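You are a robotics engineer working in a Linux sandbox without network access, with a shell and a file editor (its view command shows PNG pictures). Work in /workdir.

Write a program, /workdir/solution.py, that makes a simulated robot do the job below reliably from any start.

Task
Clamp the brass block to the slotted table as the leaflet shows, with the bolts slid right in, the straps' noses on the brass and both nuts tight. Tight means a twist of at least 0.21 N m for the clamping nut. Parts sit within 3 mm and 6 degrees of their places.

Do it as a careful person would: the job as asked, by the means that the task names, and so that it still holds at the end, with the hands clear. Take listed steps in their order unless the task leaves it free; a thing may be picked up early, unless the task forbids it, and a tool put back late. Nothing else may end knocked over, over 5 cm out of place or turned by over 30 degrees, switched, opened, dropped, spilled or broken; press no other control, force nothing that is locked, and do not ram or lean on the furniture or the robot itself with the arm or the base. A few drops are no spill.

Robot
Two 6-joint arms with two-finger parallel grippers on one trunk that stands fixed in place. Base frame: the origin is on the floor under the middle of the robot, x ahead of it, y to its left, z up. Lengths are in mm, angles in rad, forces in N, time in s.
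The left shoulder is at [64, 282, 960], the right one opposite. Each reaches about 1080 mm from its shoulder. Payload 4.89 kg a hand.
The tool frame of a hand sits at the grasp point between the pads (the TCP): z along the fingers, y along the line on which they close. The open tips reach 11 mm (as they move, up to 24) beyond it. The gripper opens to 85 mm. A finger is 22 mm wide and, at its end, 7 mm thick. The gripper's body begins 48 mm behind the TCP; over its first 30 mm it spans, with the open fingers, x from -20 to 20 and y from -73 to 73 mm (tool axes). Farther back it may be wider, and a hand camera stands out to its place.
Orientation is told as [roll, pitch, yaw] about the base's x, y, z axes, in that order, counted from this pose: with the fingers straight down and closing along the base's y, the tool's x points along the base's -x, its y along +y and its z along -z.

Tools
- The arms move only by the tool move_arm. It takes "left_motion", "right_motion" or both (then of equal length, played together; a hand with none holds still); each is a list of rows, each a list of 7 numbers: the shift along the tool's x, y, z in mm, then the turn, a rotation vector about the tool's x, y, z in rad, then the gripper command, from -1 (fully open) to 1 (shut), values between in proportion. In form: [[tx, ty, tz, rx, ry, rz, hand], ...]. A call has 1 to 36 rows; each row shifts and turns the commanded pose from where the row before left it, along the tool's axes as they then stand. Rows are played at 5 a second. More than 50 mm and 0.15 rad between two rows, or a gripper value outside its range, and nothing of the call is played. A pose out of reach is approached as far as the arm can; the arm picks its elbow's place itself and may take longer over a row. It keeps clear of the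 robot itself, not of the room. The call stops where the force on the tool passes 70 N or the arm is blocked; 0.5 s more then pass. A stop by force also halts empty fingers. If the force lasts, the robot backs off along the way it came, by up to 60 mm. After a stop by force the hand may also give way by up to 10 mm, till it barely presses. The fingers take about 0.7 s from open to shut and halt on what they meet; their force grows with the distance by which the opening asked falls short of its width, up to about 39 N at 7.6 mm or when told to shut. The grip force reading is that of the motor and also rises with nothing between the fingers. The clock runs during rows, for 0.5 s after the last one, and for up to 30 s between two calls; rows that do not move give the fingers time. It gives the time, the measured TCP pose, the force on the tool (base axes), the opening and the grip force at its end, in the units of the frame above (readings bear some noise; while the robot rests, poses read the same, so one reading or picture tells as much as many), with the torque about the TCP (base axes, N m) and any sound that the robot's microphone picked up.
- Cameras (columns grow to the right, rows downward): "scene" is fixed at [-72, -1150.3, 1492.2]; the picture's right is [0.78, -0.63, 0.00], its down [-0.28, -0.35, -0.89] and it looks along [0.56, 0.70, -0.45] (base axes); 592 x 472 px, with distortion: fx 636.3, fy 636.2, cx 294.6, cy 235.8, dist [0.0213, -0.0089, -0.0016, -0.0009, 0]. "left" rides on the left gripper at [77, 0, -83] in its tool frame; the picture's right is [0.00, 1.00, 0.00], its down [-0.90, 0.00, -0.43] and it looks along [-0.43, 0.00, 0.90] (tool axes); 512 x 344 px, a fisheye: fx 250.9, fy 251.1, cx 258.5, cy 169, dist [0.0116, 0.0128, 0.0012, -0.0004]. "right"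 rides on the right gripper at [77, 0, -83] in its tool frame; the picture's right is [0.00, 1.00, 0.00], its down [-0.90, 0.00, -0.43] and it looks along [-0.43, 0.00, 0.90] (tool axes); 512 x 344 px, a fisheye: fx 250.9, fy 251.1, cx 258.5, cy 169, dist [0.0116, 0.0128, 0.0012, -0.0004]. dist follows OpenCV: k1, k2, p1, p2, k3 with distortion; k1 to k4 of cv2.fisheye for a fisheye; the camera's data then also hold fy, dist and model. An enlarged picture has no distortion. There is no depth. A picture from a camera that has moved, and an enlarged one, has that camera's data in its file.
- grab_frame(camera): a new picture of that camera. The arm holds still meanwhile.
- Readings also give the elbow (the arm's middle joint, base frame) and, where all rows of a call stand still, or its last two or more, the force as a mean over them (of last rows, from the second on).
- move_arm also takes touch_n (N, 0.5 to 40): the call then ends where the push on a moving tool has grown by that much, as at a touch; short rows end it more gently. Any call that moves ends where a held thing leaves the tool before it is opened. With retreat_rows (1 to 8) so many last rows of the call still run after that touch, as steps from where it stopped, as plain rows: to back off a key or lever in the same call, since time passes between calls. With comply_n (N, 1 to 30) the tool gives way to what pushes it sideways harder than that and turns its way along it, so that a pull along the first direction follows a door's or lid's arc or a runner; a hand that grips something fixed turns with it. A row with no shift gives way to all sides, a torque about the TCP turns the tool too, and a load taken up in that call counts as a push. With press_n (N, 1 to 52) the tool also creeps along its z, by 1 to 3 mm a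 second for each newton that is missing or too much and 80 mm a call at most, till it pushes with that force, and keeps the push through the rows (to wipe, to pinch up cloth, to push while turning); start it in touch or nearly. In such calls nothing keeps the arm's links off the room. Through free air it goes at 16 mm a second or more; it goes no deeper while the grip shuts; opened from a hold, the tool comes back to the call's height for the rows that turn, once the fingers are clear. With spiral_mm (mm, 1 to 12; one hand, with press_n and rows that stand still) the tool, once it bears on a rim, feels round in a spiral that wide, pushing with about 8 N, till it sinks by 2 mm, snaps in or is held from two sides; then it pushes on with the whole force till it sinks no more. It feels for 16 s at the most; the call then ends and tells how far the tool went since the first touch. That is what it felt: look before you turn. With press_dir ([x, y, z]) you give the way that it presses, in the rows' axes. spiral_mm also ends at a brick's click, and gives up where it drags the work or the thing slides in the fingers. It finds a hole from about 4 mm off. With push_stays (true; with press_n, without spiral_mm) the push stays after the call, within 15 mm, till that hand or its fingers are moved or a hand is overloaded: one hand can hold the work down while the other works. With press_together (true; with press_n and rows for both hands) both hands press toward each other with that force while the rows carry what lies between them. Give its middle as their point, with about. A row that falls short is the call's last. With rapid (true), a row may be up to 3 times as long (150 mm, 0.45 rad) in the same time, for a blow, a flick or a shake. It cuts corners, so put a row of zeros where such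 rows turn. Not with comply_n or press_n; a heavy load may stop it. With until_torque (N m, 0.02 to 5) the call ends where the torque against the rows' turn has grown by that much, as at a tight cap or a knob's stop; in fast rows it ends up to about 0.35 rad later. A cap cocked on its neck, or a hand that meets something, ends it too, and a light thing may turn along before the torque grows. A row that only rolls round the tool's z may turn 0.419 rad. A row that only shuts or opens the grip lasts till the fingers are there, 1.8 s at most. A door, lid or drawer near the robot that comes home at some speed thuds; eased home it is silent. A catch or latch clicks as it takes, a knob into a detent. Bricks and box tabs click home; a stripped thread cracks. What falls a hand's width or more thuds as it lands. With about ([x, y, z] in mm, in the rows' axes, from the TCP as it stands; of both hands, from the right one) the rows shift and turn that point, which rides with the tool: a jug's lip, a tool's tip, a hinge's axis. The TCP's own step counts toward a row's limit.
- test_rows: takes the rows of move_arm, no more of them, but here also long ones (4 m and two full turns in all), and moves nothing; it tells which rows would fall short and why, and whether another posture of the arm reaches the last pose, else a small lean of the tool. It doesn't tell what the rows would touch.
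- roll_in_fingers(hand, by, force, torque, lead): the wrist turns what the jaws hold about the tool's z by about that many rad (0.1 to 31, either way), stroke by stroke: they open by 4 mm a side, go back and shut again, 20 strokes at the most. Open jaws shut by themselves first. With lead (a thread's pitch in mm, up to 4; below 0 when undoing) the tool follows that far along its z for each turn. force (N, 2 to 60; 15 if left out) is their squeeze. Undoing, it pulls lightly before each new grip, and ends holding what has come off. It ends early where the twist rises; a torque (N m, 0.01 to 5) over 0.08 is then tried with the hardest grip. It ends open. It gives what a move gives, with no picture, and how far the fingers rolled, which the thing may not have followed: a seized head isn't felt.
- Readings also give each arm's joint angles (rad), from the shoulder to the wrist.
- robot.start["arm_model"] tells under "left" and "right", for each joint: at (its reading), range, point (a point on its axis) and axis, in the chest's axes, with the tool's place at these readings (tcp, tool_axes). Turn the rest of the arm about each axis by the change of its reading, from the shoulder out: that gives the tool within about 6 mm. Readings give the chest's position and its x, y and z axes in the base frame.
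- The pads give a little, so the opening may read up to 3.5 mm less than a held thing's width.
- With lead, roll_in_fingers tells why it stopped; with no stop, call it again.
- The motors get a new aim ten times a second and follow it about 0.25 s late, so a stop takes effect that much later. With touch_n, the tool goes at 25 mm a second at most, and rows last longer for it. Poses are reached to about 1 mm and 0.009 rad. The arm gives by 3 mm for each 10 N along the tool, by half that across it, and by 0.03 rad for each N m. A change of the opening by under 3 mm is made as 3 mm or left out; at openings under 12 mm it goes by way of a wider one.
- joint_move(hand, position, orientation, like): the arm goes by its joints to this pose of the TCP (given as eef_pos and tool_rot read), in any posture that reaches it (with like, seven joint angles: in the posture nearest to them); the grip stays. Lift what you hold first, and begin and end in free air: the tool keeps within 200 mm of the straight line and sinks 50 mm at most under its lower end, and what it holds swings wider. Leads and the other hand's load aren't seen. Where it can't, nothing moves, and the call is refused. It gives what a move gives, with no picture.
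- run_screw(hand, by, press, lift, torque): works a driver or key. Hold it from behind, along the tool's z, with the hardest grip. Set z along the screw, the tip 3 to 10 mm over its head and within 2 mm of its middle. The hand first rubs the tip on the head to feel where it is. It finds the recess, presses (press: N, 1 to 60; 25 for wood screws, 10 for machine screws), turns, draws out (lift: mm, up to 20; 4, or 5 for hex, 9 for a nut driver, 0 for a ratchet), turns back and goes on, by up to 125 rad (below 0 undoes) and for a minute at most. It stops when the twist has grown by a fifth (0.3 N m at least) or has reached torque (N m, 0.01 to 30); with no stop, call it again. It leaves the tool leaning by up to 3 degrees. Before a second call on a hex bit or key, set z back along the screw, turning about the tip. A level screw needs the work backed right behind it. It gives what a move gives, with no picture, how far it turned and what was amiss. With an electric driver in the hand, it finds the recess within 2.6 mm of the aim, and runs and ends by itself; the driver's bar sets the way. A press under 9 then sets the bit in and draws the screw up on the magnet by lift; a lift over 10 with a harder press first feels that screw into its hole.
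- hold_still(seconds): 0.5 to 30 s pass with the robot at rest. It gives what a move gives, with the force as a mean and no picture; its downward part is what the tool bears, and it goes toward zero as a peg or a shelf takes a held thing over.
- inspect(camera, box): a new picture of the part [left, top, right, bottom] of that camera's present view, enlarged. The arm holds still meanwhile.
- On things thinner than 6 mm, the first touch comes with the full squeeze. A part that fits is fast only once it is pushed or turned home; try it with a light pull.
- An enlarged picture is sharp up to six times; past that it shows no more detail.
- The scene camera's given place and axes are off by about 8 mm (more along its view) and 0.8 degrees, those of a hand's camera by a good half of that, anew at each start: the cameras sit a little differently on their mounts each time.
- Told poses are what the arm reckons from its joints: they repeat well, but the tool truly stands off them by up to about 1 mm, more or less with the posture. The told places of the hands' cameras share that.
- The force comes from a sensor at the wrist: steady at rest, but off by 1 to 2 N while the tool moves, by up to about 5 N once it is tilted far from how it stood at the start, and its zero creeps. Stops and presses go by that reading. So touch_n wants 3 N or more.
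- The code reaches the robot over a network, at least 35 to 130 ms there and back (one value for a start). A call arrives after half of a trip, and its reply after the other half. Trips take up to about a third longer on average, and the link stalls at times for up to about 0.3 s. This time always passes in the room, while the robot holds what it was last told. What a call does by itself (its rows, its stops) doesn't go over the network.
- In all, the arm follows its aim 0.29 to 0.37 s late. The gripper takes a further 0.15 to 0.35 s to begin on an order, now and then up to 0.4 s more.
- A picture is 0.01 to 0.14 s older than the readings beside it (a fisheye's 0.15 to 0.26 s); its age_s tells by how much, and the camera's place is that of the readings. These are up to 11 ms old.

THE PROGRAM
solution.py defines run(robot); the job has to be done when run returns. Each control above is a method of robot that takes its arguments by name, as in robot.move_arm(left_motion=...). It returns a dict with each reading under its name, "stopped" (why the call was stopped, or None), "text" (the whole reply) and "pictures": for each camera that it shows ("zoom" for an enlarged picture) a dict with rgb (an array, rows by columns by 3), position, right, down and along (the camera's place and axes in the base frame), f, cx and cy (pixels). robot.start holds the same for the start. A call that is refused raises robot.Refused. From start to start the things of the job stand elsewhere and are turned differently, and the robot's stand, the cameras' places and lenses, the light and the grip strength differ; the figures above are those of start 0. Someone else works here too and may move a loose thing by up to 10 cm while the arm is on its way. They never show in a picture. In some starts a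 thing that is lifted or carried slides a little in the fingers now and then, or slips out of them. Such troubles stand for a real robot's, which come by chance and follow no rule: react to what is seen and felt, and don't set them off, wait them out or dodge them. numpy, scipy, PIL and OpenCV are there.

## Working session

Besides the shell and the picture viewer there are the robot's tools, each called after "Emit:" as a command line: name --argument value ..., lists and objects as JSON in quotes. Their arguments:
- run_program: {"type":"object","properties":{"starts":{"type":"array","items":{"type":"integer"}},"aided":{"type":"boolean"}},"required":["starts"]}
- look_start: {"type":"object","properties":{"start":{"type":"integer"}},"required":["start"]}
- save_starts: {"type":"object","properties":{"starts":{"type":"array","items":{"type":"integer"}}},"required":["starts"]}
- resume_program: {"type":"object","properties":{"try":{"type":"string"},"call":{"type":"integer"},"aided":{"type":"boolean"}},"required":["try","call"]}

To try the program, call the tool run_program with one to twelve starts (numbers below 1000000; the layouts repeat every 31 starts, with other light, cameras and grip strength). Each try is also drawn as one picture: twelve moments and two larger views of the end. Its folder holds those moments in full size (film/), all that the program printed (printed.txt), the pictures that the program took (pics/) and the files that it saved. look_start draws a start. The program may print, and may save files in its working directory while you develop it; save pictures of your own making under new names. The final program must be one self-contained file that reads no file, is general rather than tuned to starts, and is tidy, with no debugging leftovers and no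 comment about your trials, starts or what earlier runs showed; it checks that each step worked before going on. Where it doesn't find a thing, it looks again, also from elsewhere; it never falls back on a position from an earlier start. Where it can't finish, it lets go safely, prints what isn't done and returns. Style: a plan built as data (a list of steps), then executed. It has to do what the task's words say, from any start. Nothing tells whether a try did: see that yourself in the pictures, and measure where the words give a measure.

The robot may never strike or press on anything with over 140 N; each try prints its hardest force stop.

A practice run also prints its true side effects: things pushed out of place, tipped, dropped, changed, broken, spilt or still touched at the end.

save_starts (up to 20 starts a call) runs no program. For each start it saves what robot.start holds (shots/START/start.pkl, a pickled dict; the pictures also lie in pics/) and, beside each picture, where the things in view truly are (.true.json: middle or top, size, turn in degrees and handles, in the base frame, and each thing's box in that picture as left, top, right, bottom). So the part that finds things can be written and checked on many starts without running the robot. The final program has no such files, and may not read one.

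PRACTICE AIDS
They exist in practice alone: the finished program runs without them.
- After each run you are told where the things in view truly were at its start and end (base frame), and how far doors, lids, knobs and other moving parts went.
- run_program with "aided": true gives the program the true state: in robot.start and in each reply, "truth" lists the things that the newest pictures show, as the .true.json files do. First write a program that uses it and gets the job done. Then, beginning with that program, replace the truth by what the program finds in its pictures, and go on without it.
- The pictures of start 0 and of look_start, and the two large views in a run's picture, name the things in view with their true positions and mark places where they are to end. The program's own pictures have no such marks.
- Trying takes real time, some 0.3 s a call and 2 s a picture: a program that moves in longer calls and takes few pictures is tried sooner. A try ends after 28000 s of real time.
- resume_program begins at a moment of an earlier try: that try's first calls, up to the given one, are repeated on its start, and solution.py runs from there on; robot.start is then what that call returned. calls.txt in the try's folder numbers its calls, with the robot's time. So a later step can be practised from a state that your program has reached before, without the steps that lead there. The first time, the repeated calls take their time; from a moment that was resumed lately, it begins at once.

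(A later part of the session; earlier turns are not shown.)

```bash
cd /workdir; cat src/40_scene.py
```

```text
# ------------------------------------------------------------------ what stands where

CLUTTER_HEIGHT, STRAY = 12.0, 170.0
FAINT, SURE, PLAIN = 0.22, 0.45, 0.58
# (distance, tilt, turn from the arm's own bearing) of the camera
CALIBRATING = ((300, 0.5, -1.4), (290, 0.8, -0.3), (280, 0.12, 0), (200, 0.5, 0.4), (300, 0.5, 1.4))
STUDYING = ((185, 0.52, -0.8), (185, 0.52, 0.8), (200, 0.15, 0), (200, 0.85, 0))
OVERSEEING = ((240, 0.4, -1.2), (240, 0.4, 0), (240, 0.4, 1.2))
SEARCHING = (((340, 0.5, -0.4), (340, 0.5, 0.4)), ((280, 0.2, 0), (280, 0.6, -1.2), (280, 0.6, 1.2)))


class Part:
    """A part of the job. T is None while its pose isn't known, traces are the poses that it had last,
    and seat names the step that it serves."""

    def __init__(self, kind):
        self.kind, self.T, self.traces, self.seat = kind, None, [], None

    @property
    def middle(self):
        return apply(self.T, self.kind.shape.middle)


class Scene:
    """What stands where on the bench, as the hand cameras tell it."""

    def __init__(self, robot):
        self.arms = Arm(robot, "right"), Arm(robot, "left")
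        self.table = self.board = self.leaflet = None
        self.bench = min(arm.tool[2, 3] for arm in self.arms) - 250
        self.parts = [Part(kind) for kind in KINDS for _ in range(kind.count)]
        self.clutter = np.zeros(AREA_SIZE, np.float32)
        self.bare = np.zeros(GRID.shape[:2], bool)
        self.refuted = {kind.name: [] for kind in KINDS}
        self.sidestep = 0.0

    def screens(self, *but):
        """The bodies that can hide something."""
        bodies = [(TABLE, self.table), (SHEET, self.leaflet)]
        bodies += [(part.kind.shape, part.T) for part in self.parts if part not in but]
        return [(shape, T) for shape, T in bodies if T is not None]

    def supports(self, *but):
        """The bodies on which a part can lie."""
        bodies = self.screens(*but) + [(BOARD, self.board)]
        return [(shape, T) for shape, T in bodies if shape is not SHEET and T is not None]

    def ground(self, *but):
        return Terrain(self.bench, self.supports(*but))

    def terrain(self, *but, least=0.0, clutter=True):
        """All that the hand has to keep clear of."""
        bodies = self.supports(*but) + [(LEAFLET, self.leaflet)]
        return Terrain(self.bench, bodies, np.maximum(self.clutter * clutter, least))

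    def move_table(self, T):
        """Takes T as the table's pose, with all that is seated on it."""
        for part in self.parts:
            if part.seat:
                part.T = T @ inv(self.table) @ part.T
        self.table = T

    def travel(self, arm, end, held=None, load=None):
        """Takes the hand to end, over all that stands there or might have been put there."""
        for other in self.arms:
            if other is not arm and other.distance(other.home) > 5:
                self.park(other)
        if load is not None and self.under_leaflet(arm, load):
            self.lift_out(arm, load)
        loose = [part for part in self.parts if part is not held and part.seat is None]
        tallest = max([BOLT_LENGTH if part.kind is BOLT else 30.0 for part in loose], default=0.0)
        path = arm.route(self.terrain(held, least=BOARD_HEIGHT + tallest), end, load)
        stopped = arm.follow(path, still=2)
        if stopped:
            raise Trouble(f"the {arm.side} arm was stopped on its way ({stopped})")

    def under_leaflet(self, arm, load):
        """How far the load has to be drawn from the leaflet to be well clear of its edge."""
        return max(16 - apply(inv(self.leaflet) @ arm.aim, load)[:, 1].min(), 0)

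    def lift_out(self, arm, load):
        """Lifts the load over all the parts, and draws it out from under the leaflet."""
        raised = arm.nearest(shifted(arm.aim, max(self.bench + 120 - arm.aim[2, 3], 0) * Z))
        arm.follow([raised, shifted(raised, self.under_leaflet(arm, load) * self.leaflet[:3, 1])], step=8)

    def park(self, arm):
        arm.follow(arm.route(self.terrain(least=80.0), arm.home))

    def arm_for(self, point):
        """The right arm, which works at the table, unless the point is much nearer to the left one."""
        right, left = (np.linalg.norm((point - arm.base)[:2]) for arm in self.arms)
        return self.arms[int(right > 930 and left < right)]

    def look(self, arm, point, radius, stances):
        """Pictures of the point, from as near to each stance as the arm can get."""
        terrain, views = self.terrain(), []
        arm.opening = OPEN
        for stance in stances:
            changes = box((-20, 0, 30, 70, 130), (-0.2, 0, 0.15, 0.3, 0.5), np.arange(-6, 7) * 0.25)
            changes = changes[np.argsort(np.linalg.norm(changes / (110, 0.45, 1), axis=1))]
            tools = np.array([arm.viewpoint(point, distance, tilt, turn + self.sidestep + heading(point - arm.base))
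                              for distance, tilt, turn in stance + changes])
            clear = np.minimum(arm.body_room(terrain, tools, OPEN),
                               terrain.room(tools, finger_points(OPEN, OPEN), terrain.far) - 12) > 0
            for tool in tools[clear & arm.reaches(tools, 20)]:
                eye = (tool @ arm.mount)[:3, 3]
                around = apply(inv(self.leaflet), point + circle(20, 0, sides=6))
                if not SHEET.hides(around, apply(inv(self.leaflet), eye), 2.0).any():
                    self.travel(arm, tool)
                    views.append(arm.picture(point, radius))
                    break
        return views

    def sweep(self, arm, ahead, sides):
        """Pictures from high up, where the hand is clear of all on the bench."""
        views = []
        for side in sides:
            tool = pose(spin(-0.12 * Y) @ arm.home[:3, :3], (ahead, side, arm.home[2, 3] + 30))
            for other in self.arms:
                if other is not arm:
                    other.follow(other.between(other.aim, other.home))
            arm.follow(arm.between(arm.aim, tool), still=2)
            views.append(arm.picture(apply(tool @ arm.mount, (0, -50, 400)), 240))
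        return views

    def search(self, name, arm, sides, finder):
        """Sweeps, from further places too, till the finder is sure; gives the pose and the views."""
        views = []
        for ahead, aside in ((700, 0), (620, -80), (740, 80)):
            views += self.sweep(arm, ahead, np.add(sides, aside))
            fit = finder(views)
            if fit and fit.score > SURE:
                return fit.T, views
        raise Trouble(f"the {name} is not to be seen")

    def settle_camera(self, arm, shape, T, radius, earlier, height):
        """Finds how the camera truly sits on the hand, from all round a known body; gives that body's pose.
        height tells how high it is, given about where it is."""
        views = self.look(arm, T[:3, 3], radius, CALIBRATING) + earlier
        rough, fit = calibrate(shape, T, views, [(LEAFLET, self.leaflet)], 30.0)
        if fit.score < SURE:
            raise Trouble(f"the {arm.side} camera's pictures do not agree")
        T = aligned(fit.T, Z, Z)
        fine, fit = calibrate(shape, shifted(T, (height(T) - T[2, 3]) * Z), views, [(LEAFLET, self.leaflet)], 1e-3)
        arm.mount = arm.mount @ rough @ fine
        return aligned(fit.T, Z, Z), views

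    def feel_table(self, T):
        """The height of the table's top as the fingertips feel it, on the side towards the robot."""
        arm = self.arms[0]
        arm.opening = 17.0
        spot = min(apply(T, [(0, -30, 0), (0, 30, 0)]), key=lambda spot: np.linalg.norm(spot - arm.base))
        tool = arm.nearest(pose(arm.home[:3, :3], spot + fingertip(arm.opening) * Z))
        self.travel(arm, arm.nearest(shifted(tool, HOVER * Z)))
        arm.follow([shifted(tool, 10 * Z), shifted(tool, -6 * Z)], step=2, touch_n=TOUCH)
        felt = arm.tool[2, 3] - fingertip(arm.gap)
        arm.withdraw()
        return felt if abs(felt - T[2, 3]) < 4.5 else T[2, 3]

    def survey(self):
        """Finds the table, the leaflet, the board and the parts."""
        right, left = self.arms
        self.table, views = self.search("slotted table", right, (-60, -220, -380), find_table)
        self.bench = self.table[2, 3] - TABLE_HEIGHT
        self.leaflet, more = self.search("leaflet", right, (self.table[1, 3] - 200,),
                                         lambda more: find_leaflet(views + more, self.bench, self.table))
        self.table, near = self.settle_camera(right, TABLE, self.table, 170, views + more, self.feel_table)
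        self.bench = self.table[2, 3] - TABLE_HEIGHT
        self.leaflet = (find_leaflet(views + more, self.bench, self.table) or Fit(self.leaflet, 0, 0, 0)).T
        self.park(right)
        self.board, views = self.search("board", left, (300, 160, 20), lambda views: find_board(views, self.bench))
        self.board, far = self.settle_camera(left, BOARD, self.board, 230, views, lambda _: self.bench + BOARD_HEIGHT)
        near += self.look(right, apply(self.board, (0, 0, 0)) * 0.6 + self.table[:3, 3] * 0.4, 230, [(380, 0.55, 0)])
        for arm, views in ((right, near), (left, far)):
            arm.gains = wood_gains(views, self.board)
            views[:] = [view.painted(view.rgb * arm.gains) for view in views]
        self.find_parts(near + far)
        self.map_bench(near + far)

    def find_parts(self, views):
        """Takes the parts whose pose isn't known to be where the views plainly show such parts."""
        for kind in KINDS:
            for fit in self.sightings(kind, views) if self.lost(kind) else ():
                plain = fit.score > 0.5 and self.astray(fit.T[:3, 3]) < STRAY
                if plain and self.lost(kind) and self.new(kind, fit.T):
                    self.lost(kind)[0].T = fit.T

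    def sightings(self, kind, views, area=None):
        """What looks like such a part, the likeliest first: found by its colour, or by edges all over the area."""
        terrain, screens = self.ground(), self.screens()
        if area is None:
            alike = [(part.kind.shape, part.T) for part in self.parts
                     if part.T is not None and part.kind.colour == kind.colour]
            fixed = [(SHEET, self.leaflet)] + [(TABLE, self.table)] * (kind is NUT)
            places = spots(kind, views, terrain, alike + fixed)
            places.sort(key=lambda spot: np.searchsorted((70, STRAY), self.astray(spot)))
        else:
            places = comb(kind, views, area + np.outer(10 - terrain.above(area, terrain.top), Z), terrain, screens)
        fits = []
        for spot in places[:14]:
            fit = recognise(kind, views, spot, terrain, screens)
            if fit:
                share = colour_share(kind, fit.T, facing(views, spot, screens), screens)
                telling = share > 0.7 and self.astray(spot) < 5 and kind in (PLATE, HEEL, BRASS)
                fits.append(fit._replace(score=max(fit.score * ramp(share, 0.15, 0.55), telling * 1.1 * FAINT)))
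        return sorted(fits, key=lambda fit: self.astray(fit.T[:3, 3]) / 700 - fit.score)

    def new(self, kind, T):
        """Whether the sighting is neither a known part nor something that has been taken for one in vain."""
        middle = apply(T, kind.shape.middle)
        known = [part for part in self.parts if part.T is not None]
        taken = any(part.kind.shape.outside(apply(inv(part.T), middle)) < 2 for part in known)
        return not taken and sum(np.linalg.norm(place - middle) < 12 for place in self.refuted[kind.name]) < 2

    def shows(self, part, T, views):
        """Whether the views show the part at T; None if they do not show that place."""
        shape, screens = part.kind.shape, self.screens(part)
        showing = facing(views, apply(T, shape.middle), screens)
        if len(showing) < 2:
            return None
        fit = refine(shape, T, showing, (3, 2, 1.5), standing(T), screens)
        return bool(fit.score > 0.4 and np.linalg.norm(offset(T, fit.T)[:3]) < 4)

    def update(self, views):
        """Forgets the poses of the loose parts that have moved, and finds the lost ones that plainly show."""
        for part in self.parts:
            if part.T is None:
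                part.T = next((T for T in part.traces if self.shows(part, T, views) and self.new(part.kind, T)), None)
            elif part.seat is None and self.shows(part, part.T, views) is False:
                part.traces, part.T = [part.T], None
        self.find_parts(views)

    def astray(self, point):
        """How far the point is from the board and the table."""
        point = np.r_[point[:2], self.bench + 5]
        return max(0, min(BOARD.outside(apply(inv(self.board), point)), TABLE.outside(apply(inv(self.table), point))))

    def on_table(self, part):
        x, y, _ = np.abs(apply(inv(self.table) @ part.T, part.kind.shape.corners)).T
        return ((x < TABLE.corners[:, 0].max() - 3) & (y < TABLE.corners[:, 1].max() - 3)).any()

    def map_bench(self, views):
        """Notes where the bench is bare, and where other things lie on it."""
        mat, seen = overhead(views, coloured(views, "mat"), self.bench + 2, self.supports() + [(LEAFLET, self.leaflet)])
        other = cv2.morphologyEx((seen & (mat < 0.35)).astype(np.uint8), cv2.MORPH_OPEN, np.ones((3, 3)))
        on_board = BOARD.solids[0].outside(apply(inv(self.board), np.dstack([GRID, mat * 0 + self.bench + 4]))) < 3
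        self.clutter = CLUTTER_HEIGHT * np.kron(other & ~on_board, np.ones((2, 2), np.float32))
        self.bare = on_board | (seen & (other == 0))

    def free_places(self, terrain, kind):
        """Bare, flat places within the reach of both arms where a part of this kind has room."""
        top, square = terrain.top[::2, ::2], np.ones((3, 3))
        flat = (cv2.dilate(top, square) - cv2.erode(top, square) < 0.5) & (top < self.bench + BOARD_HEIGHT + 0.5)
        room = CELL * cv2.distanceTransform((flat & self.bare).astype(np.uint8), cv2.DIST_L2, 5)
        far = np.max([np.linalg.norm(GRID - arm.base[:2], axis=2) for arm in self.arms], axis=0)
        merit = np.minimum(room, kind.shape.radius + 30) - 0.2 * np.maximum(far, 800)
        merit[room < kind.shape.solids[0].radius + 5] = -np.inf
        for _ in range(3):
            cell = np.unravel_index(merit.argmax(), merit.shape)
            if np.isfinite(merit[cell]):
                yield np.r_[GRID[cell], top[cell]]
            merit[np.linalg.norm(GRID - GRID[cell], axis=2) < 45] = -np.inf

    def avoid(self, place):
        self.bare &= np.linalg.norm(GRID - place[:2], axis=2) > 30

    def loose(self):
        return [part for part in self.parts if part.seat is None and part.T is not None]

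    def lost(self, kind):
        return [part for part in self.parts if part.kind is kind and part.T is None]

    def find_again(self, kind):
        """Searches ever more widely, till all parts of this kind are found; says whether they were."""
        missing = self.lost(kind)
        for views, area in self.searches([part.traces[-1][:3, 3] for part in missing if part.traces]):
            self.update(views)
            for part in missing:
                if part.T is not None:
                    self.study(part)
            for within in [None] + [area] * (area is not None):
                if self.lost(kind):
                    self.follow_up(kind, self.sightings(kind, views, within))
            if not self.lost(kind):
                return True
        self.sidestep = 0.6 - self.sidestep
        return False

    def follow_up(self, kind, sightings):
        """Takes a close look at the best of the doubtful sightings."""
        doubtful = (fit for fit in sightings if fit.score > FAINT and self.new(kind, fit.T))
        for fit in itertools.islice(doubtful, 3):
            for part in self.lost(kind)[:1]:
                part.T = fit.T
                self.study(part)

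    def searches(self, places):
        """Gives the views of one search after the other, each with the area to comb in them."""
        for place in places:
            point = np.r_[place[:2], self.bench + 20]
            yield self.look(self.arm_for(point), point, 135, OVERSEEING), point + lattice(70, 70)
        yield self.look_around(SEARCHING[0]), None
        yield self.look_along(self.table, (-65, 65)), apply(self.table, lattice(140, 60))
        yield self.look_along(self.board, (-115, 0, 115)), apply(self.board, lattice(180, 100))
        yield self.look_around(SEARCHING[1]), None

    def look_along(self, T, offsets):
        points = [apply(T, (x, 0, 15)) for x in offsets]
        return [view for point in sorted(points, key=lambda point: -point[1])
                for view in self.look(self.arm_for(point), point, 105 if T is self.table else 135, OVERSEEING)]

    def look_around(self, stances):
        """Views of the whole work place, by which all that is known of it is brought up to date."""
        middles = [apply(self.board, (x, 0, 0)) for x in (-110, 110)] + [self.table[:3, 3]]
        views = [view for middle in sorted(middles, key=lambda point: -point[1])
                 for view in self.look(self.arm_for(middle), middle, 260, stances)]
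        self.move_table(self.located(TABLE, self.table, views, self.screens()[1:], find_table))
        self.board = self.located(BOARD, self.board, views, self.screens()[:2],
                                  lambda views: find_board(views, self.bench))
        self.update(views)
        self.map_bench(views)
        return views

    def located(self, shape, T, views, screens, finder):
        """The pose of the table or the board, which is searched for if it no longer shows at T."""
        if refine(shape, T, views, (2, 1), (T, np.eye(3), (0.3, 0.3, 0.3, 1e-3, 1e-3, 2e-3)), screens).score > SURE:
            return T
        fit = finder(views)
        if not fit or fit.score < SURE:
            return T
        found = shifted(aligned(fit.T, Z, Z), (T[2, 3] - fit.T[2, 3]) * Z)
        return found @ pose(spin(Z * np.pi * (found[:3, 0] @ T[:3, 0] < 0)))

    def resting(self, part, T, views):
        """The pose made exact by what the part lies on: level where it nearly is, and down on the ground."""
        shape, spreads = part.kind.shape, np.array([5, 5, 5, 0.1, 0.1, 0.1])
        for own in np.vstack([np.eye(3), -np.eye(3)]):
            if angle(T[:3, :3] @ own, Z) < 0.045:
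                T, spreads[3:5] = aligned(T, own, Z), 1e-4
        terrain = self.ground(part)
        gap = terrain.above(apply(T, shape.points), cv2.erode(terrain.top, np.ones((3, 3)))).min()
        if abs(gap) < 2.5:
            T, spreads[2] = shifted(T, -gap * Z), 0.02
        return refine(shape, T, views, (1, 0.7), (T, np.eye(3), spreads), self.screens(part)).T

    def study(self, part):
        """Measures a loose part from near by; says whether it is there."""
        kind, spot = part.kind, apply(part.T, part.kind.shape.solids[0].middle)
        arm, terrain, screens = self.arm_for(spot), self.ground(part), self.screens(part)
        views = self.look(arm, part.middle, kind.shape.radius + 22, STUDYING[:2])
        fit = recognise(kind, views, spot, terrain, screens, [part.T])
        if not fit or fit.score < PLAIN or fit.T[2, 2] < 0.97:
            views += self.look(arm, part.middle, kind.shape.radius + 22, STUDYING[2:])
            fit = recognise(kind, views, spot, terrain, screens, [part.T] + [fit.T for fit in [fit] if fit])
        if fit and fit.score < PLAIN:
            leaning = distinct(kind, leaning_guesses(kind, facing(views, spot, screens), spot), 12)
            fit = recognise(kind, views, spot, terrain, screens, [fit.T] + leaning)
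        if fit and fit.score > SURE and colour_share(kind, fit.T, views, screens) > 0.3:
            part.T = self.resting(part, refine(kind.shape, fit.T, views, (1, 0.7), screens=screens).T, views)
            part.traces = [part.T]
        else:
            self.refuted[kind.name].append(part.middle)
            part.traces, part.T = part.traces or [part.T], None
        return part.T is not None
```

```bash
cd /workdir; cat src/50_planning.py
```

```text
# ------------------------------------------------------------------ choosing how to take a part

RELEASE_PLAY, STEEPEST = 6.5, 0.96
SLANTS, ASIDES = [*range(-165, 181, 15), -22.5, -7.5, 7.5, 22.5], (0, -5.5, 5.5, -8, 8)
# the tool's poses in the part's frame, the widths gripped, the openings to come with, and what each costs
Grasps = namedtuple("Grasps", "tools widths openings costs")
Move = namedtuple("Move", "cost arm grasp width opening end final")


def pinched(kind, tool, width):
    """How far the pads reach over what they grip, and the opening that just passes what lies between them."""
    x, y, z = apply(inv(tool), kind.shape.points).T
    over = np.minimum(fingertip(width) - z, 2 * (11.5 - np.abs(x)))
    y, over = y[over > 0], over[over > 0]
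    if len(y) < 8 or np.ptp(y) < 0.85 * width:
        return 0.0, OPEN
    return min(over[y > y.max() - 0.3].max(), over[y < y.min() + 0.3].max()), 2 * np.abs(y).max()


@functools.cache
def grasps_of(name):
    kind = next(kind for kind in KINDS if kind.name == name)
    rows = []
    for (axis, width), slant, depth, aside in itertools.product(kind.grips, SLANTS, kind.depths, ASIDES):
        oblique = np.abs(axis).max() < 0.999
        if aside and (not 25 < slant % 90 < 65 or depth < kind.depths[2]) or oblique and abs(slant) > 25:
            continue
        approach = spin(axis * np.radians(slant)) @ (-Z if abs(axis[2]) < 0.5 else X)
        place = kind.grip_point + approach * (depth - fingertip(width)) + aside * np.cross(axis, approach)
        tools = [pose(np.c_[np.cross(y, approach), y, approach], place) for y in (axis, -axis)]
        bite, _ = pinched(kind, tools[0], width)
        for play in (14, 7):
            opening = min(width + play, OPEN)
            if bite > 2.4 and kind.shape.outside(apply(tools[0], finger_points(width, opening))).min() > 0:
                cost = (0.3 * (kind.depths[0] - depth) + 3 * ramp(bite, 7, 2.4) + 0.05 * abs(aside) + (play < 10)
                        + 0.7 * (width != kind.grips[0][1]))
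                rows += [(tool, width, opening, cost) for tool in tools]
    return Grasps(*map(np.array, zip(*rows)))


def loose_grasps(shape, T):
    """Grasps anywhere on a part at T that are only roughly square to two of its faces: it settles as the jaws shut."""
    rows = []
    for yaw, cant, slant in box(np.arange(12) * np.pi / 12, np.arange(-3, 4) * 0.2, np.arange(-5, 6) * 0.15):
        R = T[:3, :3].T @ spin(Z * yaw) @ spin(X * (np.pi + cant)) @ spin(Y * slant)
        x, y, z = ((shape.points - shape.middle) @ R).T
        square = np.maximum(np.abs(shape.first @ R[:, 1]), np.abs(shape.second @ R[:, 1]))
        for aside in np.arange(-24, 25, 6)[np.abs(np.arange(-24, 25, 6)) < np.ptp(x) / 2 + 3]:
            beside = 2 * (11.5 - np.abs(x - aside))
            for tip in z[beside > 0].min(initial=99) + np.array([3.5, 5, 7, 10, 14, 19]):
                over = np.minimum(tip - z, beside)
                low, high = y[over > 0].min(initial=99), y[over > 0].max(initial=-99)
                sides = [(over > 0) & (np.abs(y - end) < 0.4) for end in (low, high)]
                bite, askew = (min(each[side].max(initial=0) for side in sides) for each in (over, square))
                width = 3 * np.ceil((high - low) / 3)
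                if bite > 2.4 and askew > 0.88 and 5 < width < OPEN - 3:
                    cost = 5 * ramp(bite, 8, 2.4) + 10 * np.arccos(min(askew, 1)) + 0.12 * abs(aside)
                    tool = pose(R, shape.middle + R @ (aside, (low + high) / 2, tip - fingertip(width)))
                    rows += [(tool @ pose(spin(Z * half)), width, min(width + play, OPEN), cost + 6 / play)
                             for half in (0, np.pi) for play in (3, 9)]
    return Grasps(*map(np.array, zip(*rows)))


def rated(arm, terrain, tools, widths, openings, wanted=True, backs=(0, 15, CLEAR)):
    """What it costs to bring the hand to each pose along its own axis; infinite where it can't be done."""
    lean = np.arccos(np.clip(-tools[:, 2, 2], -1, 1))
    costs = np.full(len(tools), np.inf)
    for width, opening in set(zip(widths, openings)):
        index = np.flatnonzero((widths == width) & (openings == opening) & (lean < STEEPEST) & wanted)
        fingers = finger_points(width, opening)
        for back in backs:
            index = index[arm.reaches(backed(tools[index], back), 7.0 if back < CLEAR else 1.0)]
            index = index[terrain.room(backed(tools[index], back), fingers, terrain.near) > 0.8]
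            index = index[arm.body_room(terrain, backed(tools[index], back), opening) > 0]
        posture = arm.posture(tools[index])
        cramped = 1.5 * (terrain.room(tools[index], fingers, terrain.middling) < 0)
        costs[index] = (2 * lean[index] ** 2 + 0.06 * posture.roll ** 2 + ramp(posture.slack, 50, 10) + cramped
                        + ramp(arm.body_room(terrain, tools[index], opening), 12, 0))
    return costs


class Planner:
    """Finds the next move of a part towards its seat: straight there, or to a place where it is taken afresh."""

    def __init__(self, scene, part, step, seat, clutter=True):
        self.scene, self.part, self.kind, self.step, self.seat = scene, part, part.kind, step, seat
        self.terrain = scene.terrain(part, clutter=clutter)

    def at_rest(self, poses, grasps):
        """The costs for each pose of the part, arm and grasp."""
        return np.reshape([rated(arm, self.terrain, T @ grasps.tools, grasps.widths, grasps.openings)
                           for T in poses for arm in self.scene.arms], (len(poses), 2, len(grasps.tools)))

    def at_seat(self, arm, T, grasps):
        """Covers the seat and the way into it."""
        slant = np.arccos(np.clip(-grasps.tools[:, 2, 2], -1, 1))
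        costs = np.where(slant <= self.step.slant, 3 * slant + 2 * (arm.side == "left"), np.inf)
        entry = shifted(T, self.scene.table[:3, :3] @ self.step.entry)
        for station, backs in ((T, (0, 15, CLEAR)), (entry, (0,)), (shifted(entry, (self.step.rise + 5) * Z), (0,))):
            costs += rated(arm, self.terrain, station @ grasps.tools, grasps.widths, grasps.widths + RELEASE_PLAY,
                           np.isfinite(costs), backs) / 2
        return costs

    def set_down_poses(self, ups):
        shape = self.kind.shape
        turns = [spin(Z * yaw) @ aligning(up, Z) for up in ups for yaw in np.radians(np.arange(0, 360, 30))]
        return [pose(R, place - (R @ shape.middle) * (1, 1, 0) - (shape.corners @ R[2]).min() * Z)
                for place in self.scene.free_places(self.terrain, self.kind) for R in turns]

    def stages(self, grasps):
        """Where a move may end, backwards from the seat: the poses, and the costs for each pose, arm and grasp."""
        ends = alike_poses(self.kind, self.seat)
        yield ends, np.array([[self.at_seat(arm, T, grasps) for arm in self.scene.arms] for T in ends])
        ends = self.set_down_poses([Z])
        yield ends, self.at_rest(ends, grasps)
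        ends = self.set_down_poses([up for up in self.kind.rests[1:] if up[2] < 0.2])
        yield from itertools.repeat((ends, self.at_rest(ends, grasps)), 3)

    def best(self, grasps, first):
        """The first of the fewest moves to the seat; first holds the cost of each arm's having each grasp."""
        onward = np.full(first.shape, np.inf)
        for stage, (ends, costs) in enumerate(self.stages(grasps)):
            if not ends:
                break
            costs = costs + grasps.costs + (3 + (costs + onward).min((1, 2), keepdims=True) if stage else 0)
            onward = np.minimum(onward, costs.min(0))
            end, arm, k = np.unravel_index((first + costs).argmin(), costs.shape)
            cost = first[arm, k] + costs[end, arm, k]
            if np.isfinite(cost):
                return Move(cost, self.scene.arms[arm], grasps.tools[k], grasps.widths[k], grasps.openings[k],
                            ends[end], stage == 0)
        return None

    def taken_as(self, move, poses):
        """Of the poses that look alike, takes the part to lie in the one that suits the move."""
        if move:
            tools, count = np.array(poses) @ move.grasp, len(poses)
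            costs = rated(move.arm, self.terrain, tools, np.full(count, move.width), np.full(count, move.opening))
            self.part.T = poses[costs.argmin()]
        return move

    def from_rest(self):
        grasps, poses = grasps_of(self.kind.name), alike_poses(self.kind, self.part.T)
        first = self.at_rest(poses, grasps).min(0)
        return self.taken_as(self.best(grasps, first), poses) if np.isfinite(first).any() else None

    def anyhow(self):
        """A move that only gets the part out of a tight place."""
        grasps = loose_grasps(self.kind.shape, self.part.T)
        costs = self.at_rest([self.part.T], grasps)[0] + grasps.costs
        arm, k = np.unravel_index(costs.argmin(), costs.shape)
        move = Move(costs[arm, k], self.scene.arms[arm], grasps.tools[k], grasps.widths[k], grasps.openings[k],
                    None, False)
        return move if np.isfinite(move.cost) else None

    def from_hand(self, arm, grasp, width):
        own = ([grasp], [width], [min(width + RELEASE_PLAY, OPEN)], [0.0])
        grasps = Grasps(*[np.concatenate(pair) for pair in zip(own, grasps_of(self.kind.name))])
        first = np.full((2, len(grasps.tools)), np.inf)
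        first[self.scene.arms.index(arm), 0] = 0
        return self.best(grasps, first)
```

```bash
cd /workdir; sed -n 1,270p src/60_job.py
```

```text
# ------------------------------------------------------------------ handling the parts

PITCH, THREAD, STRAP_LEAD = 1.25, 7.2, 0.02
SNUG, TIGHT, WELL_TIGHT, HARDEST = 0.12, 0.225, 0.245, 0.33
SEATED, SHIFT_ALLOWED, TURN_ALLOWED = 1.8, 2.5, 0.09
HEAD_PLAY, REBOUND, GIVE = 0.08, 0.35, np.array([0.15, 0.15, 0.3])
ATTEMPTS, SEARCHES = 20, 2
# how a part may have slid between the pads, a little or far: across the fingers, along them, and its turn
SLIDES = (box((-4, 0, 4), (0, 5), (-0.25, 0, 0.25)), box(range(-8, 9, 4), range(-5, 21, 5), np.arange(-2, 3) / 4))


class Hold:
    """A part in a hand; grip is its pose in the tool frame."""

    def __init__(self, arm, part, grip, width):
        self.arm, self.part, self.grip, self.width = arm, part, grip, width

    @property
    def T(self):
        return self.arm.tool @ self.grip

    @property
    def load(self):
        return apply(self.grip, self.part.kind.shape.points[::3])

    def tool_for(self, T):
        return T @ inv(self.grip)

    def check(self):
        if not self.width - 5 < self.arm.gap < self.width + 3:
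            raise Trouble(f"the {self.part.kind.name} is not in the fingers")

    def measure(self, screens):
        """Sees how the part sits in the fingers, also where it has slid in them."""
        self.check()
        kind, tool = self.part.kind, self.arm.tool
        view = self.arm.picture(apply(self.T, kind.shape.middle), kind.shape.radius + 8)
        rolling = 0.15 if kind is BOLT else 0.01
        firm = refine(kind.shape, self.T, [view], (3, 2, 1.2, 0.8, 0.6),
                      (self.T, tool[:3, :3], (1.5, 0.6, 0.15, 0.005, 0.02, rolling)), screens)
        for slides in SLIDES:
            seeds = [tool @ pose(spin(Y * turn), (x, 0, 20 + z)) @ pose(p=(0, 0, -20)) @ self.grip
                     for x, z, turn in slides]
            slid = max((refine(kind.shape, T, [view], (4, 2.5, 1.5, 0.8, 0.6),
                               (T, tool[:3, :3], (10, 0.6, 10, 0.005, 0.4, rolling)), screens) for T in seeds),
                       key=lambda fit: fit.merit)
            fit = slid if slid.score > firm.score + 0.07 else firm
            if fit.score > PLAIN:
                break
        if fit.score < 0.35:
            raise Trouble(f"the {kind.name} can't be made out in the fingers")
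        self.grip = inv(tool) @ fit.T


class Wrench:
    """A hand that turns a nut stroke by stroke, about the line on which its bolt belongs."""

    def __init__(self, scene, hold, seat):
        self.hold, self.arm = hold, hold.arm
        self.upright, self.line = aligned(self.arm.aim, Z, -Z)[:3, :3], seat[:2, 3]
        self.height, self.lowest = self.arm.aim[2, 3], hold.tool_for(seat)[2, 3]
        self.angle, self.idle, self.unloaded = 0.0, 0.0, self.arm.force
        angles = np.arange(-30, 31) * 0.1
        tools = np.array([self.station(a, self.lowest) for a in angles])
        room = self.arm.body_room(scene.terrain(hold.part), tools, hold.width + 8)
        blocked = angles[~self.arm.reaches(tools) | (room < 0)]
        back, forth = max([-3.0, *(blocked[blocked < 0] + 0.1)]), min([3.0, *(blocked[blocked > 0] - 0.1)])
        self.first = max(back, min(forth - 3.0, 0.0))
        self.last = min(forth, self.first + 3.0)
        if self.last - self.first < 0.6:
            raise Trouble("there is no room to turn the clamping nut")

    def station(self, turned, height):
        """The tool's pose on the bolt's line, turned clockwise by that much."""
        return pose(self.upright @ spin(Z * turned), np.r_[self.line, height])

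    def swing(self, to, rate, pitch=0.0, still=0, **options):
        start, by = self.arm.aim, to - self.angle
        angles = np.linspace(0, by, int(abs(by) / rate) + 2)
        sinks = np.minimum(pitch * angles / (2 * np.pi), max(self.height - self.lowest, 0))
        path = [start @ pose(spin(Z * a), sink * Z) for a, sink in zip(angles, sinks)]
        stopped = self.arm.play(path + path[-1:] * still, **options)
        turned = rotvec(start[:3, :3].T @ self.arm.aim[:3, :3])[2]
        self.angle, self.height = self.angle + turned, self.height - sinks[np.abs(angles - turned).argmin()]
        return stopped

    def regrip(self, at):
        arm = self.arm
        arm.set_fingers(self.hold.width + 8)
        self.swing(at, 0.4)
        arm.steer(self.station(at, self.height))
        self.angle, self.idle, self.unloaded = at, arm.twist, arm.force
        arm.set_fingers(SHUT)
        self.hold.check()

    def turn(self, by, **options):
        """Turns briskly by that much in all; says whether it was stopped."""
        start, span = self.first if by > 0 else self.last, self.last - self.first
        while abs(by) > 0.3:
            self.regrip(start)
            stroke = np.clip(by, -span, span)
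            by -= stroke
            if self.swing(start + stroke, 0.3, PITCH, **options):
                return True
        return False

    def snug_up(self):
        """Runs the nut down. That drags the bolt's head askew in the slot, so the nut is backed off till the head
        lies against the other wall and turned on till it is square; a pull holds it so while the nut comes down."""
        arm = self.arm
        if not self.turn(60.0, until_torque=SNUG):
            raise Trouble("the clamping nut does not come down")
        self.turn(-1.8, still=2)
        self.regrip(self.first + 0.6)
        for _ in range(2):
            arm.follow([shifted(arm.aim, (arm.force - self.unloaded) * GIVE)], still=3)
        self.swing(self.first, 0.15, PITCH, still=2)
        self.swing(self.first + HEAD_PLAY, 0.05, PITCH, still=2)
        arm.follow([shifted(arm.aim, 6 * Z)], still=2)
        self.swing(self.last, 0.3, PITCH, until_torque=SNUG + 0.03)

    def borne(self):
        """The highest twist that the nut bears at rest, as the jaws go over one flat of its rim."""
        self.regrip(self.first)
        twists = [0.0]
        while len(twists) < 15 and max(twists) < WELL_TIGHT and self.angle < self.last:
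            self.swing(self.angle + 0.045, 0.1, still=2)
            twists.append(self.arm.twist - self.idle)
        return max(twists)

    def tighten(self):
        """Brisk strokes keep the time short in which the nut can drag its strap round.
        A stop by torque turns the hand back a little, which is made up for."""
        borne = 0.0
        for needed in (WELL_TIGHT, WELL_TIGHT - 0.01, TIGHT, TIGHT):
            if borne < SNUG:
                self.snug_up()
            if self.turn(3.0, until_torque=HARDEST):
                self.swing(min(self.angle + REBOUND, self.last), 0.2)
            borne = self.borne()
            if borne >= needed:
                return
        raise Trouble("the clamping nut does not come tight")


class Job:
    """Carries out the steps of the plan."""

    def __init__(self, robot, plan):
        self.scene, self.plan = Scene(robot), plan
        self.hold, self.amiss, self.fruitless = None, [], Counter()

    def part_of(self, name):
        return next((part for part in self.scene.parts if part.seat == name), None)

    def bolt_under(self, step):
        return next((part for part in self.scene.parts if part.kind is BOLT and part.seat in step.on), None)

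    def seat(self, step, like=None):
        """Where the step's part is to be, turned most like the given pose; one that goes on a bolt follows that."""
        T, bolt = self.scene.table @ step.seat, self.bolt_under(step)
        if bolt:
            T = T @ pose(spin(Z * STRAP_LEAD))
            T[:2, 3] = apply(bolt.T, (0, 0, BOLT_LENGTH))[:2]
        if like is None:
            return T
        return min(alike_poses(step.kind, T), key=lambda other: np.linalg.norm(offset(other, like)[3:]))

    def in_place(self, step, T):
        seat = self.scene.table @ step.seat
        miss = T[:3, 3] - seat[:3, 3]
        turn = angle(T[:3, 2], Z) if step.drive else turn_between(step.kind, T, seat)
        return np.linalg.norm(miss) < SHIFT_ALLOWED and abs(miss[2]) < 1.5 and turn < TURN_ALLOWED

    def caught(self, step, T):
        """Whether a part at T is in the slot or on the thread already, from where it is only driven on."""
        seat, way = self.seat(step), self.scene.table[:3, :3] @ step.entry
        miss = T[:3, 3] - seat[:3, 3]
        aside = miss - way * np.clip(miss @ way / max(way @ way, 1e-6), 0, 1)
        return bool(step.drive) and turn_between(step.kind, T, seat) < 0.2 and np.linalg.norm(aside) < 3

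    def undone(self):
        return [step for step in self.plan if not self.part_of(step.name)]

    def carry_out(self):
        """Works at the first step that isn't done, till all are seen to be done.
        After trouble with a part in hand, that part is found first, and then what it may have upset."""
        attempts, mishandled = Counter(), None
        while self.undone():
            step = self.undone()[0]
            attempts[step.name] += 1
            if attempts[step.name] > ATTEMPTS:
                raise Hopeless(f"no attempt to {step.name} has worked")
            try:
                self.find_lost(step, mishandled or step.kind)
                if not mishandled:
                    self.advance(step)
                if mishandled or not self.undone():
                    self.review()
                mishandled = None
            except Hopeless:
                raise
            except Trouble as trouble:
                print(f"Trying again to {step.name}: {trouble}.")
                mishandled = self.hold.part.kind if self.hold else mishandled
                self.recover(step)

    def find_lost(self, step, kind):
        if self.scene.lost(kind) and self.fruitless[step.name] < SEARCHES and not self.scene.find_again(kind):
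            self.fruitless[step.name] += 1

    def advance(self, step):
        """Moves one part: into the step's seat, to where it can be taken better, or out of the way."""
        scene, candidates = self.scene, self.candidates(step)
        others = [part for part in scene.loose() if part.kind is not step.kind
                  and not any(self.caught(own, part.T) for own in self.plan if own.kind is part.kind)]
        if any(self.clear_away(step, part) for part in others if scene.on_table(part)):
            return
        if any(self.fit(step, part) for part in candidates):
            return
        beside = [other for other in others for part in candidates
                  if np.linalg.norm(other.middle - part.middle) < other.kind.shape.radius + part.kind.shape.radius + 15]
        if not any(self.clear_away(step, part) for part in beside):
            raise Trouble(f"no {step.kind.name} can be gripped where it lies")

    def candidates(self, step):
        """The loose parts of the step's kind, the nearest to the seat first."""
        loose = [part for part in self.scene.loose() if part.kind is step.kind]
        if not loose:
            failure = Trouble if self.fruitless[step.name] < SEARCHES else Hopeless
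            raise failure(f"no {step.kind.name} is to be seen")
        return sorted(loose, key=lambda part: np.linalg.norm(part.middle - self.seat(step)[:3, 3]))

    def confirm(self, part):
        if not self.scene.study(part):
            raise Trouble(f"the {part.kind.name} is not where it was")

    def choose(self, step, part, *ways):
        """The part's next move; low clutter is left to the touch of the fingers if need be."""
        planners = [Planner(self.scene, part, step, self.seat(step), clutter) for clutter in (True, False)]
        return next(filter(None, (way(planner) for way in ways for planner in planners)), None)

    def clear_away(self, step, part):
        """Sets aside a part that is in the way of the step, if it can be gripped; says whether it could."""
        self.confirm(part)
        move = self.choose(step, part, Planner.anyhow)
        if move:
            self.pick(part, move)
            self.set_aside()
        return move is not None

    def fit(self, step, part):
        """Takes the part one move nearer to its seat, if it can be gripped; says whether it could."""
        self.confirm(part)
        if step.kind is not NUT and self.in_place(step, part.T):
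            part.seat = step.name
            return True
        move = self.choose(step, part, Planner.from_rest, Planner.anyhow)
        if move is None:
            return False
        caught = self.caught(step, part.T)
        self.pick(part, move)
        if not caught and move.end is None:
            self.set_aside()
        elif caught or self.deliver(step, move):
            if step.drive:
                step.drive(self, step, self.seat(step, self.hold.T))
            self.let_go()
            self.examine(step, part, move.arm)
        return True
```

```bash
cd /workdir; sed -n 271,520p src/60_job.py
```

```text
    def pick(self, part, move):
        scene, arm, kind = self.scene, move.arm, part.kind
        arm.opening = move.opening
        hover = arm.nearest(backed(part.T @ move.grasp, HOVER))
        scene.travel(arm, hover)
        view = arm.picture(part.middle, kind.shape.radius + 12)
        fit = refine(kind.shape, part.T, [view], (3, 2, 1.2, 0.8), standing(part.T, hover[:3, :3]), scene.screens(part))
        if fit.score < 0.35 or np.linalg.norm(offset(part.T, fit.T)[:3]) > 3.5:
            raise Trouble(f"the {kind.name} is no longer where it was")
        tool = fit.T @ move.grasp
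        arm.steer(arm.nearest(backed(tool, CLEAR + 10 * (kind is BOLT)), 6))
        if arm.follow([backed(tool, 15), tool], step=4, still=2, touch_n=TOUCH + 1):
            if arm.distance(tool) > 3.5:
                arm.withdraw()
                scene.look_around(SEARCHING[0])
                raise Trouble(f"the fingers met something beside the {kind.name}")
            arm.follow([backed(arm.aim, 2.5)], still=1)
        arm.set_fingers(SHUT)
        grip = inv(move.grasp)
        grip[:3, 3] += (inv(arm.tool) @ tool)[:3, 3] * (1, 0, 1)
        self.hold, part.T = Hold(arm, part, grip, move.width), None
        if move.end is not None or arm.gap < 2.5:
            self.hold.check()

    def deliver(self, step, move):
        """Puts the held part into its fit (True), or sets it down to be taken afresh (False)."""
        scene, hold = self.scene, self.hold
        for feeling in ({}, {"spiral_mm": 2.5}, {"spiral_mm": 4.0}):
            move = self.bring(step, move)
            if not move.final:
                if self.lower(move.end, 4.0, 6.0) > 3.5:
                    scene.avoid(move.end[:3, 3])
                    raise Trouble(f"something is in the way of setting the {step.kind.name} down")
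                self.let_go()
                return False
            self.sight(step)
            entry = shifted(self.seat(step, move.end), scene.table[:3, :3] @ step.entry)
            if self.lower(entry, step.rise, 4.0) > SEATED:
                hold.arm.press(8.0, **feeling)
                hold.check()
            if hold.T[2, 3] - entry[2, 3] < SEATED:
                return True
            hold.arm.follow([shifted(hold.arm.aim, (step.rise + 5) * Z)], step=6)
        raise Trouble(f"the {step.kind.name} does not go in")

    def bring(self, step, move):
        """Takes the held part over its place and sees how it sits in the fingers; plans anew if it has slid."""
        scene, hold = self.scene, self.hold
        for _ in range(3):
            entry = shifted(move.end, scene.table[:3, :3] @ step.entry + step.rise * Z) if move.final else move.end
            scene.travel(hold.arm, hold.arm.nearest(hold.tool_for(shifted(entry, HOVER * Z))), hold.part, hold.load)
            expected = hold.tool_for(move.end)
            hold.measure(scene.screens())
            change = offset(expected, hold.tool_for(move.end))
            if np.linalg.norm(change[:3]) < 2.5 and np.linalg.norm(change[3:]) < 0.06:
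                return move
            planned, move = move, Planner(scene, hold.part, step, self.seat(step)).from_hand(
                hold.arm, inv(hold.grip), hold.width)
            if move is None:
                break
            if np.allclose(move.end, planned.end, atol=0.5):
                return move
        raise Trouble(f"the {step.kind.name} has slid too far in the fingers")

    def sight(self, step):
        """Measures the table, and the bolt if the part goes on one, as the hand now stands."""
        scene, hold = self.scene, self.hold
        held = [(step.kind.shape, hold.T)]
        view = hold.arm.picture(apply(scene.table, step.seat[:3, 3] + step.entry), 105)
        fit = refine(TABLE, scene.table, [view], (3, 2, 1.2, 0.8), standing(scene.table), scene.screens()[1:] + held)
        if fit.score < SURE:
            raise Trouble("the slotted table is not where it was")
        scene.move_table(fit.T)
        bolt = self.bolt_under(step)
        if bolt and view.sees(apply(bolt.T, circle(6, BOLT_LENGTH, sides=6)), held).all():
            view = hold.arm.picture(apply(bolt.T, (0, 0, 48)), 30)
            seeds = [shifted(bolt.T, along * scene.table[:3, 0]) for along in (0, -3, 3)]
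            fit = max((refine(BOLT.shape, T, [view], (3, 2, 1.2, 0.8),
                              (T, scene.table[:3, :3], (2, 1, 0.02, 1e-3, 1e-3, 1e-3)), scene.screens(bolt) + held)
                       for T in seeds), key=lambda fit: fit.score)
            bolt.T = fit.T if fit.score > SURE else bolt.T

    def lower(self, T, rise, past):
        """Lowers the held part towards T till it touches; gives how far over T it then is."""
        hold, arm = self.hold, self.hold.arm
        over = hold.tool_for(shifted(T, (rise + 3) * Z))
        if not arm.follow([over], step=4, turn=0.06, touch_n=TOUCH + 2):
            arm.steer(over)
            hold.check()
            arm.follow([shifted(over, -(rise + 3 + past) * Z)], step=2, touch_n=TOUCH)
        hold.check()
        return hold.T[2, 3] - T[2, 3]

    def let_go(self):
        hold, arm = self.hold, self.hold.arm
        hold.part.T, hold.part.traces, self.hold = hold.T, [hold.T], None
        arm.set_fingers(max(hold.width, arm.gap) + RELEASE_PLAY)
        arm.withdraw()

    def slide_home(self, step, seat):
        """Slides the bolt from the pocket along the slot up to the end."""
        hold, arm = self.hold, self.hold.arm
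        way = -unit(self.scene.table[:3, :3] @ step.entry)
        for _ in range(4):
            left = (seat[:3, 3] - hold.T[:3, 3]) @ way
            arm.follow([shifted(arm.aim, (left + 2.5) * way)], step=3, touch_n=TOUCH + 2)
            hold.check()
            if (seat[:3, 3] - hold.T[:3, 3]) @ way < 1.2:
                return
            arm.follow([shifted(arm.aim, -2 * way)], still=1)
            arm.press(3.0)
        raise Trouble("the slot bolt does not slide in")

    def screw_home(self, step, seat):
        """Runs the nut down the bolt and tightens it."""
        Wrench(self.scene, self.hold, self.scene.table @ step.seat).tighten()

    def examine(self, step, part, arm):
        """Takes the part as seated if it is seen in its place: at a glance, or else from two sides."""
        scene, kind, seat = self.scene, part.kind, self.seat(step, part.T)
        view = arm.picture(part.middle, kind.shape.radius + 12)
        fit = refine(kind.shape, seat, [view], (3, 2, 1.2, 0.8), standing(seat), scene.screens(part))
        if fit.score > 0.55 and self.in_place(step, fit.T):
            part.T = fit.T
        elif not scene.study(part) or not self.in_place(step, part.T):
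            raise Trouble(f"the {kind.name} does not sit right")
        part.seat = step.name

    def review(self):
        """Looks over the seated parts; one that has left its seat counts as loose, unless another lies on it."""
        scene, seated = self.scene, [step for step in self.plan if self.part_of(step.name)]
        if not seated:
            return
        views = scene.look_along(scene.table, (-65, 65))
        for view in views:
            fit = refine(TABLE, scene.table, [view], (4, 2.5, 1.5, 0.8), standing(scene.table), scene.screens()[1:])
            if fit.score > SURE:
                view.T = scene.table @ inv(fit.T) @ view.T
        self.amiss = []
        for step in seated:
            part = self.part_of(step.name)
            above = [other for other in seated if step.name in other.on]
            if step.kind is BOLT and above:
                continue
            fit = refine(step.kind.shape, part.T, views, (3, 2, 1.2, 0.8), standing(part.T), scene.screens(part))
            if fit.score > 0.4 and self.in_place(step, fit.T):
                part.T = fit.T
            elif above:
                self.amiss.append(step.name)
            else:
                part.seat = None

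    def recover(self, step):
        """Frees the hand and draws it back; what it still holds is put down."""
        hold = self.hold
        if hold and hold.arm.gap < 2.5:
            hold.part.traces, self.hold = hold.part.traces + [hold.T], None
        elif hold and self.caught(step, hold.T):
            self.let_go()
        elif hold:
            self.set_aside()
        for arm in self.scene.arms:
            if arm.tool[2, 3] < self.scene.bench + 110:
                arm.withdraw()

    def set_aside(self):
        """Puts the held part down on a free place by touch, however it lies in the fingers."""
        scene, hold, arm = self.scene, self.hold, self.hold.arm
        scene.lift_out(arm, hold.load)
        terrain, tip = scene.terrain(hold.part), fingertip(arm.gap)
        turns = [spin(Z * yaw) @ arm.aim[:3, :3] for yaw in sorted(np.arange(-5, 7) * np.pi / 6, key=abs)]
        tools = np.array([backed(pose(R, place + 10 * Z), tip)
                          for place in scene.free_places(terrain, hold.part.kind) for R in turns]).reshape(-1, 4, 4)
        costs = rated(arm, terrain, tools, np.full(len(tools), arm.gap), np.full(len(tools), arm.gap + RELEASE_PLAY))
        if not np.isfinite(costs).any():
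            raise Trouble(f"there is no place to put the {hold.part.kind.name} down")
        tool = tools[np.isfinite(costs).argmax()]
        scene.travel(arm, arm.nearest(shifted(tool, 70 * Z)), hold.part, hold.load)
        arm.follow([shifted(tool, 45 * Z), shifted(tool, -10 * Z)], step=2, touch_n=TOUCH)
        self.let_go()

    def finish(self):
        """Leaves the hands open and clear."""
        if self.hold:
            self.hold.arm.follow([shifted(self.hold.arm.aim, -150 * Z)], step=3, touch_n=TOUCH)
            self.let_go()
        for arm in self.scene.arms:
            self.scene.park(arm)


# ------------------------------------------------------------------ the plan

# what is done; to which kind of part; its seat in the table's frame; how far it sinks where it is put in;
# the shift from the seat to there; how it is driven along that; how much the hand may slant; and the steps
# whose parts it lies on
Step = namedtuple("Step", "name kind seat rise entry drive slant on", defaults=(0 * X, None, 0.41, ()))
BOLT_ALONG, POCKET_ALONG = 50.1, 110.5
ENDS = (("first", 1), ("second", -1))
BOLT_IN, PLATE_ON, BRASS_IN = "slide the {} bolt in", "set the nest plate on the pins", "lay the brass in the nest"
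HEEL_IN, STRAP_ON, NUT_ON = "stand the {} heel block at its marks", "lay the {} strap on", "screw the {} nut tight"


def place(along, up):
    """A seat over the slot, facing the table's middle."""
    return pose(spin(Z * np.pi * (along > 0)), (along, 0, up))


PLAN = (
    [Step(BOLT_IN.format(end), BOLT, place(s * BOLT_ALONG, -SLOT_DEPTH), SLOT_DEPTH,
          entry=s * (POCKET_ALONG - BOLT_ALONG) * X, drive=Job.slide_home) for end, s in ENDS]
    + [Step(PLATE_ON, PLATE, place(0, 0), 8.0),
       Step(BRASS_IN, BRASS, place(0, NEST_FLOOR + 6.9), 4.0, on=(PLATE_ON,))]
    + [Step(HEEL_IN.format(end), HEEL, place(s * MARK_ALONG, 0), 3.8) for end, s in ENDS]
    + [Step(STRAP_ON.format(end), STRAP, place(s * BOLT_ALONG, PACK_HEIGHT), 22.6,
            on=(BOLT_IN.format(end), HEEL_IN.format(end), BRASS_IN)) for end, s in ENDS]
    + [Step(NUT_ON.format(end), NUT, place(s * BOLT_ALONG, PACK_HEIGHT + STRAP_HEIGHT), 5.5, entry=THREAD * Z,
            drive=Job.screw_home, slant=0.06, on=(BOLT_IN.format(end), STRAP_ON.format(end))) for end, s in ENDS]
)


def run(robot):
    job = Job(robot, PLAN)
    try:
        job.scene.survey()
        job.carry_out()
    except Trouble as trouble:
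        print(f"Giving up: {trouble}.")
    try:
        job.finish()
    except Trouble as trouble:
        print(f"The hands are not parked: {trouble}.")
    undone = [step.name for step in PLAN if not job.part_of(step.name) or step.name in job.amiss]
    print("Not done: " + "; ".join(undone) + "." if undone else "The brass block is clamped.")
```

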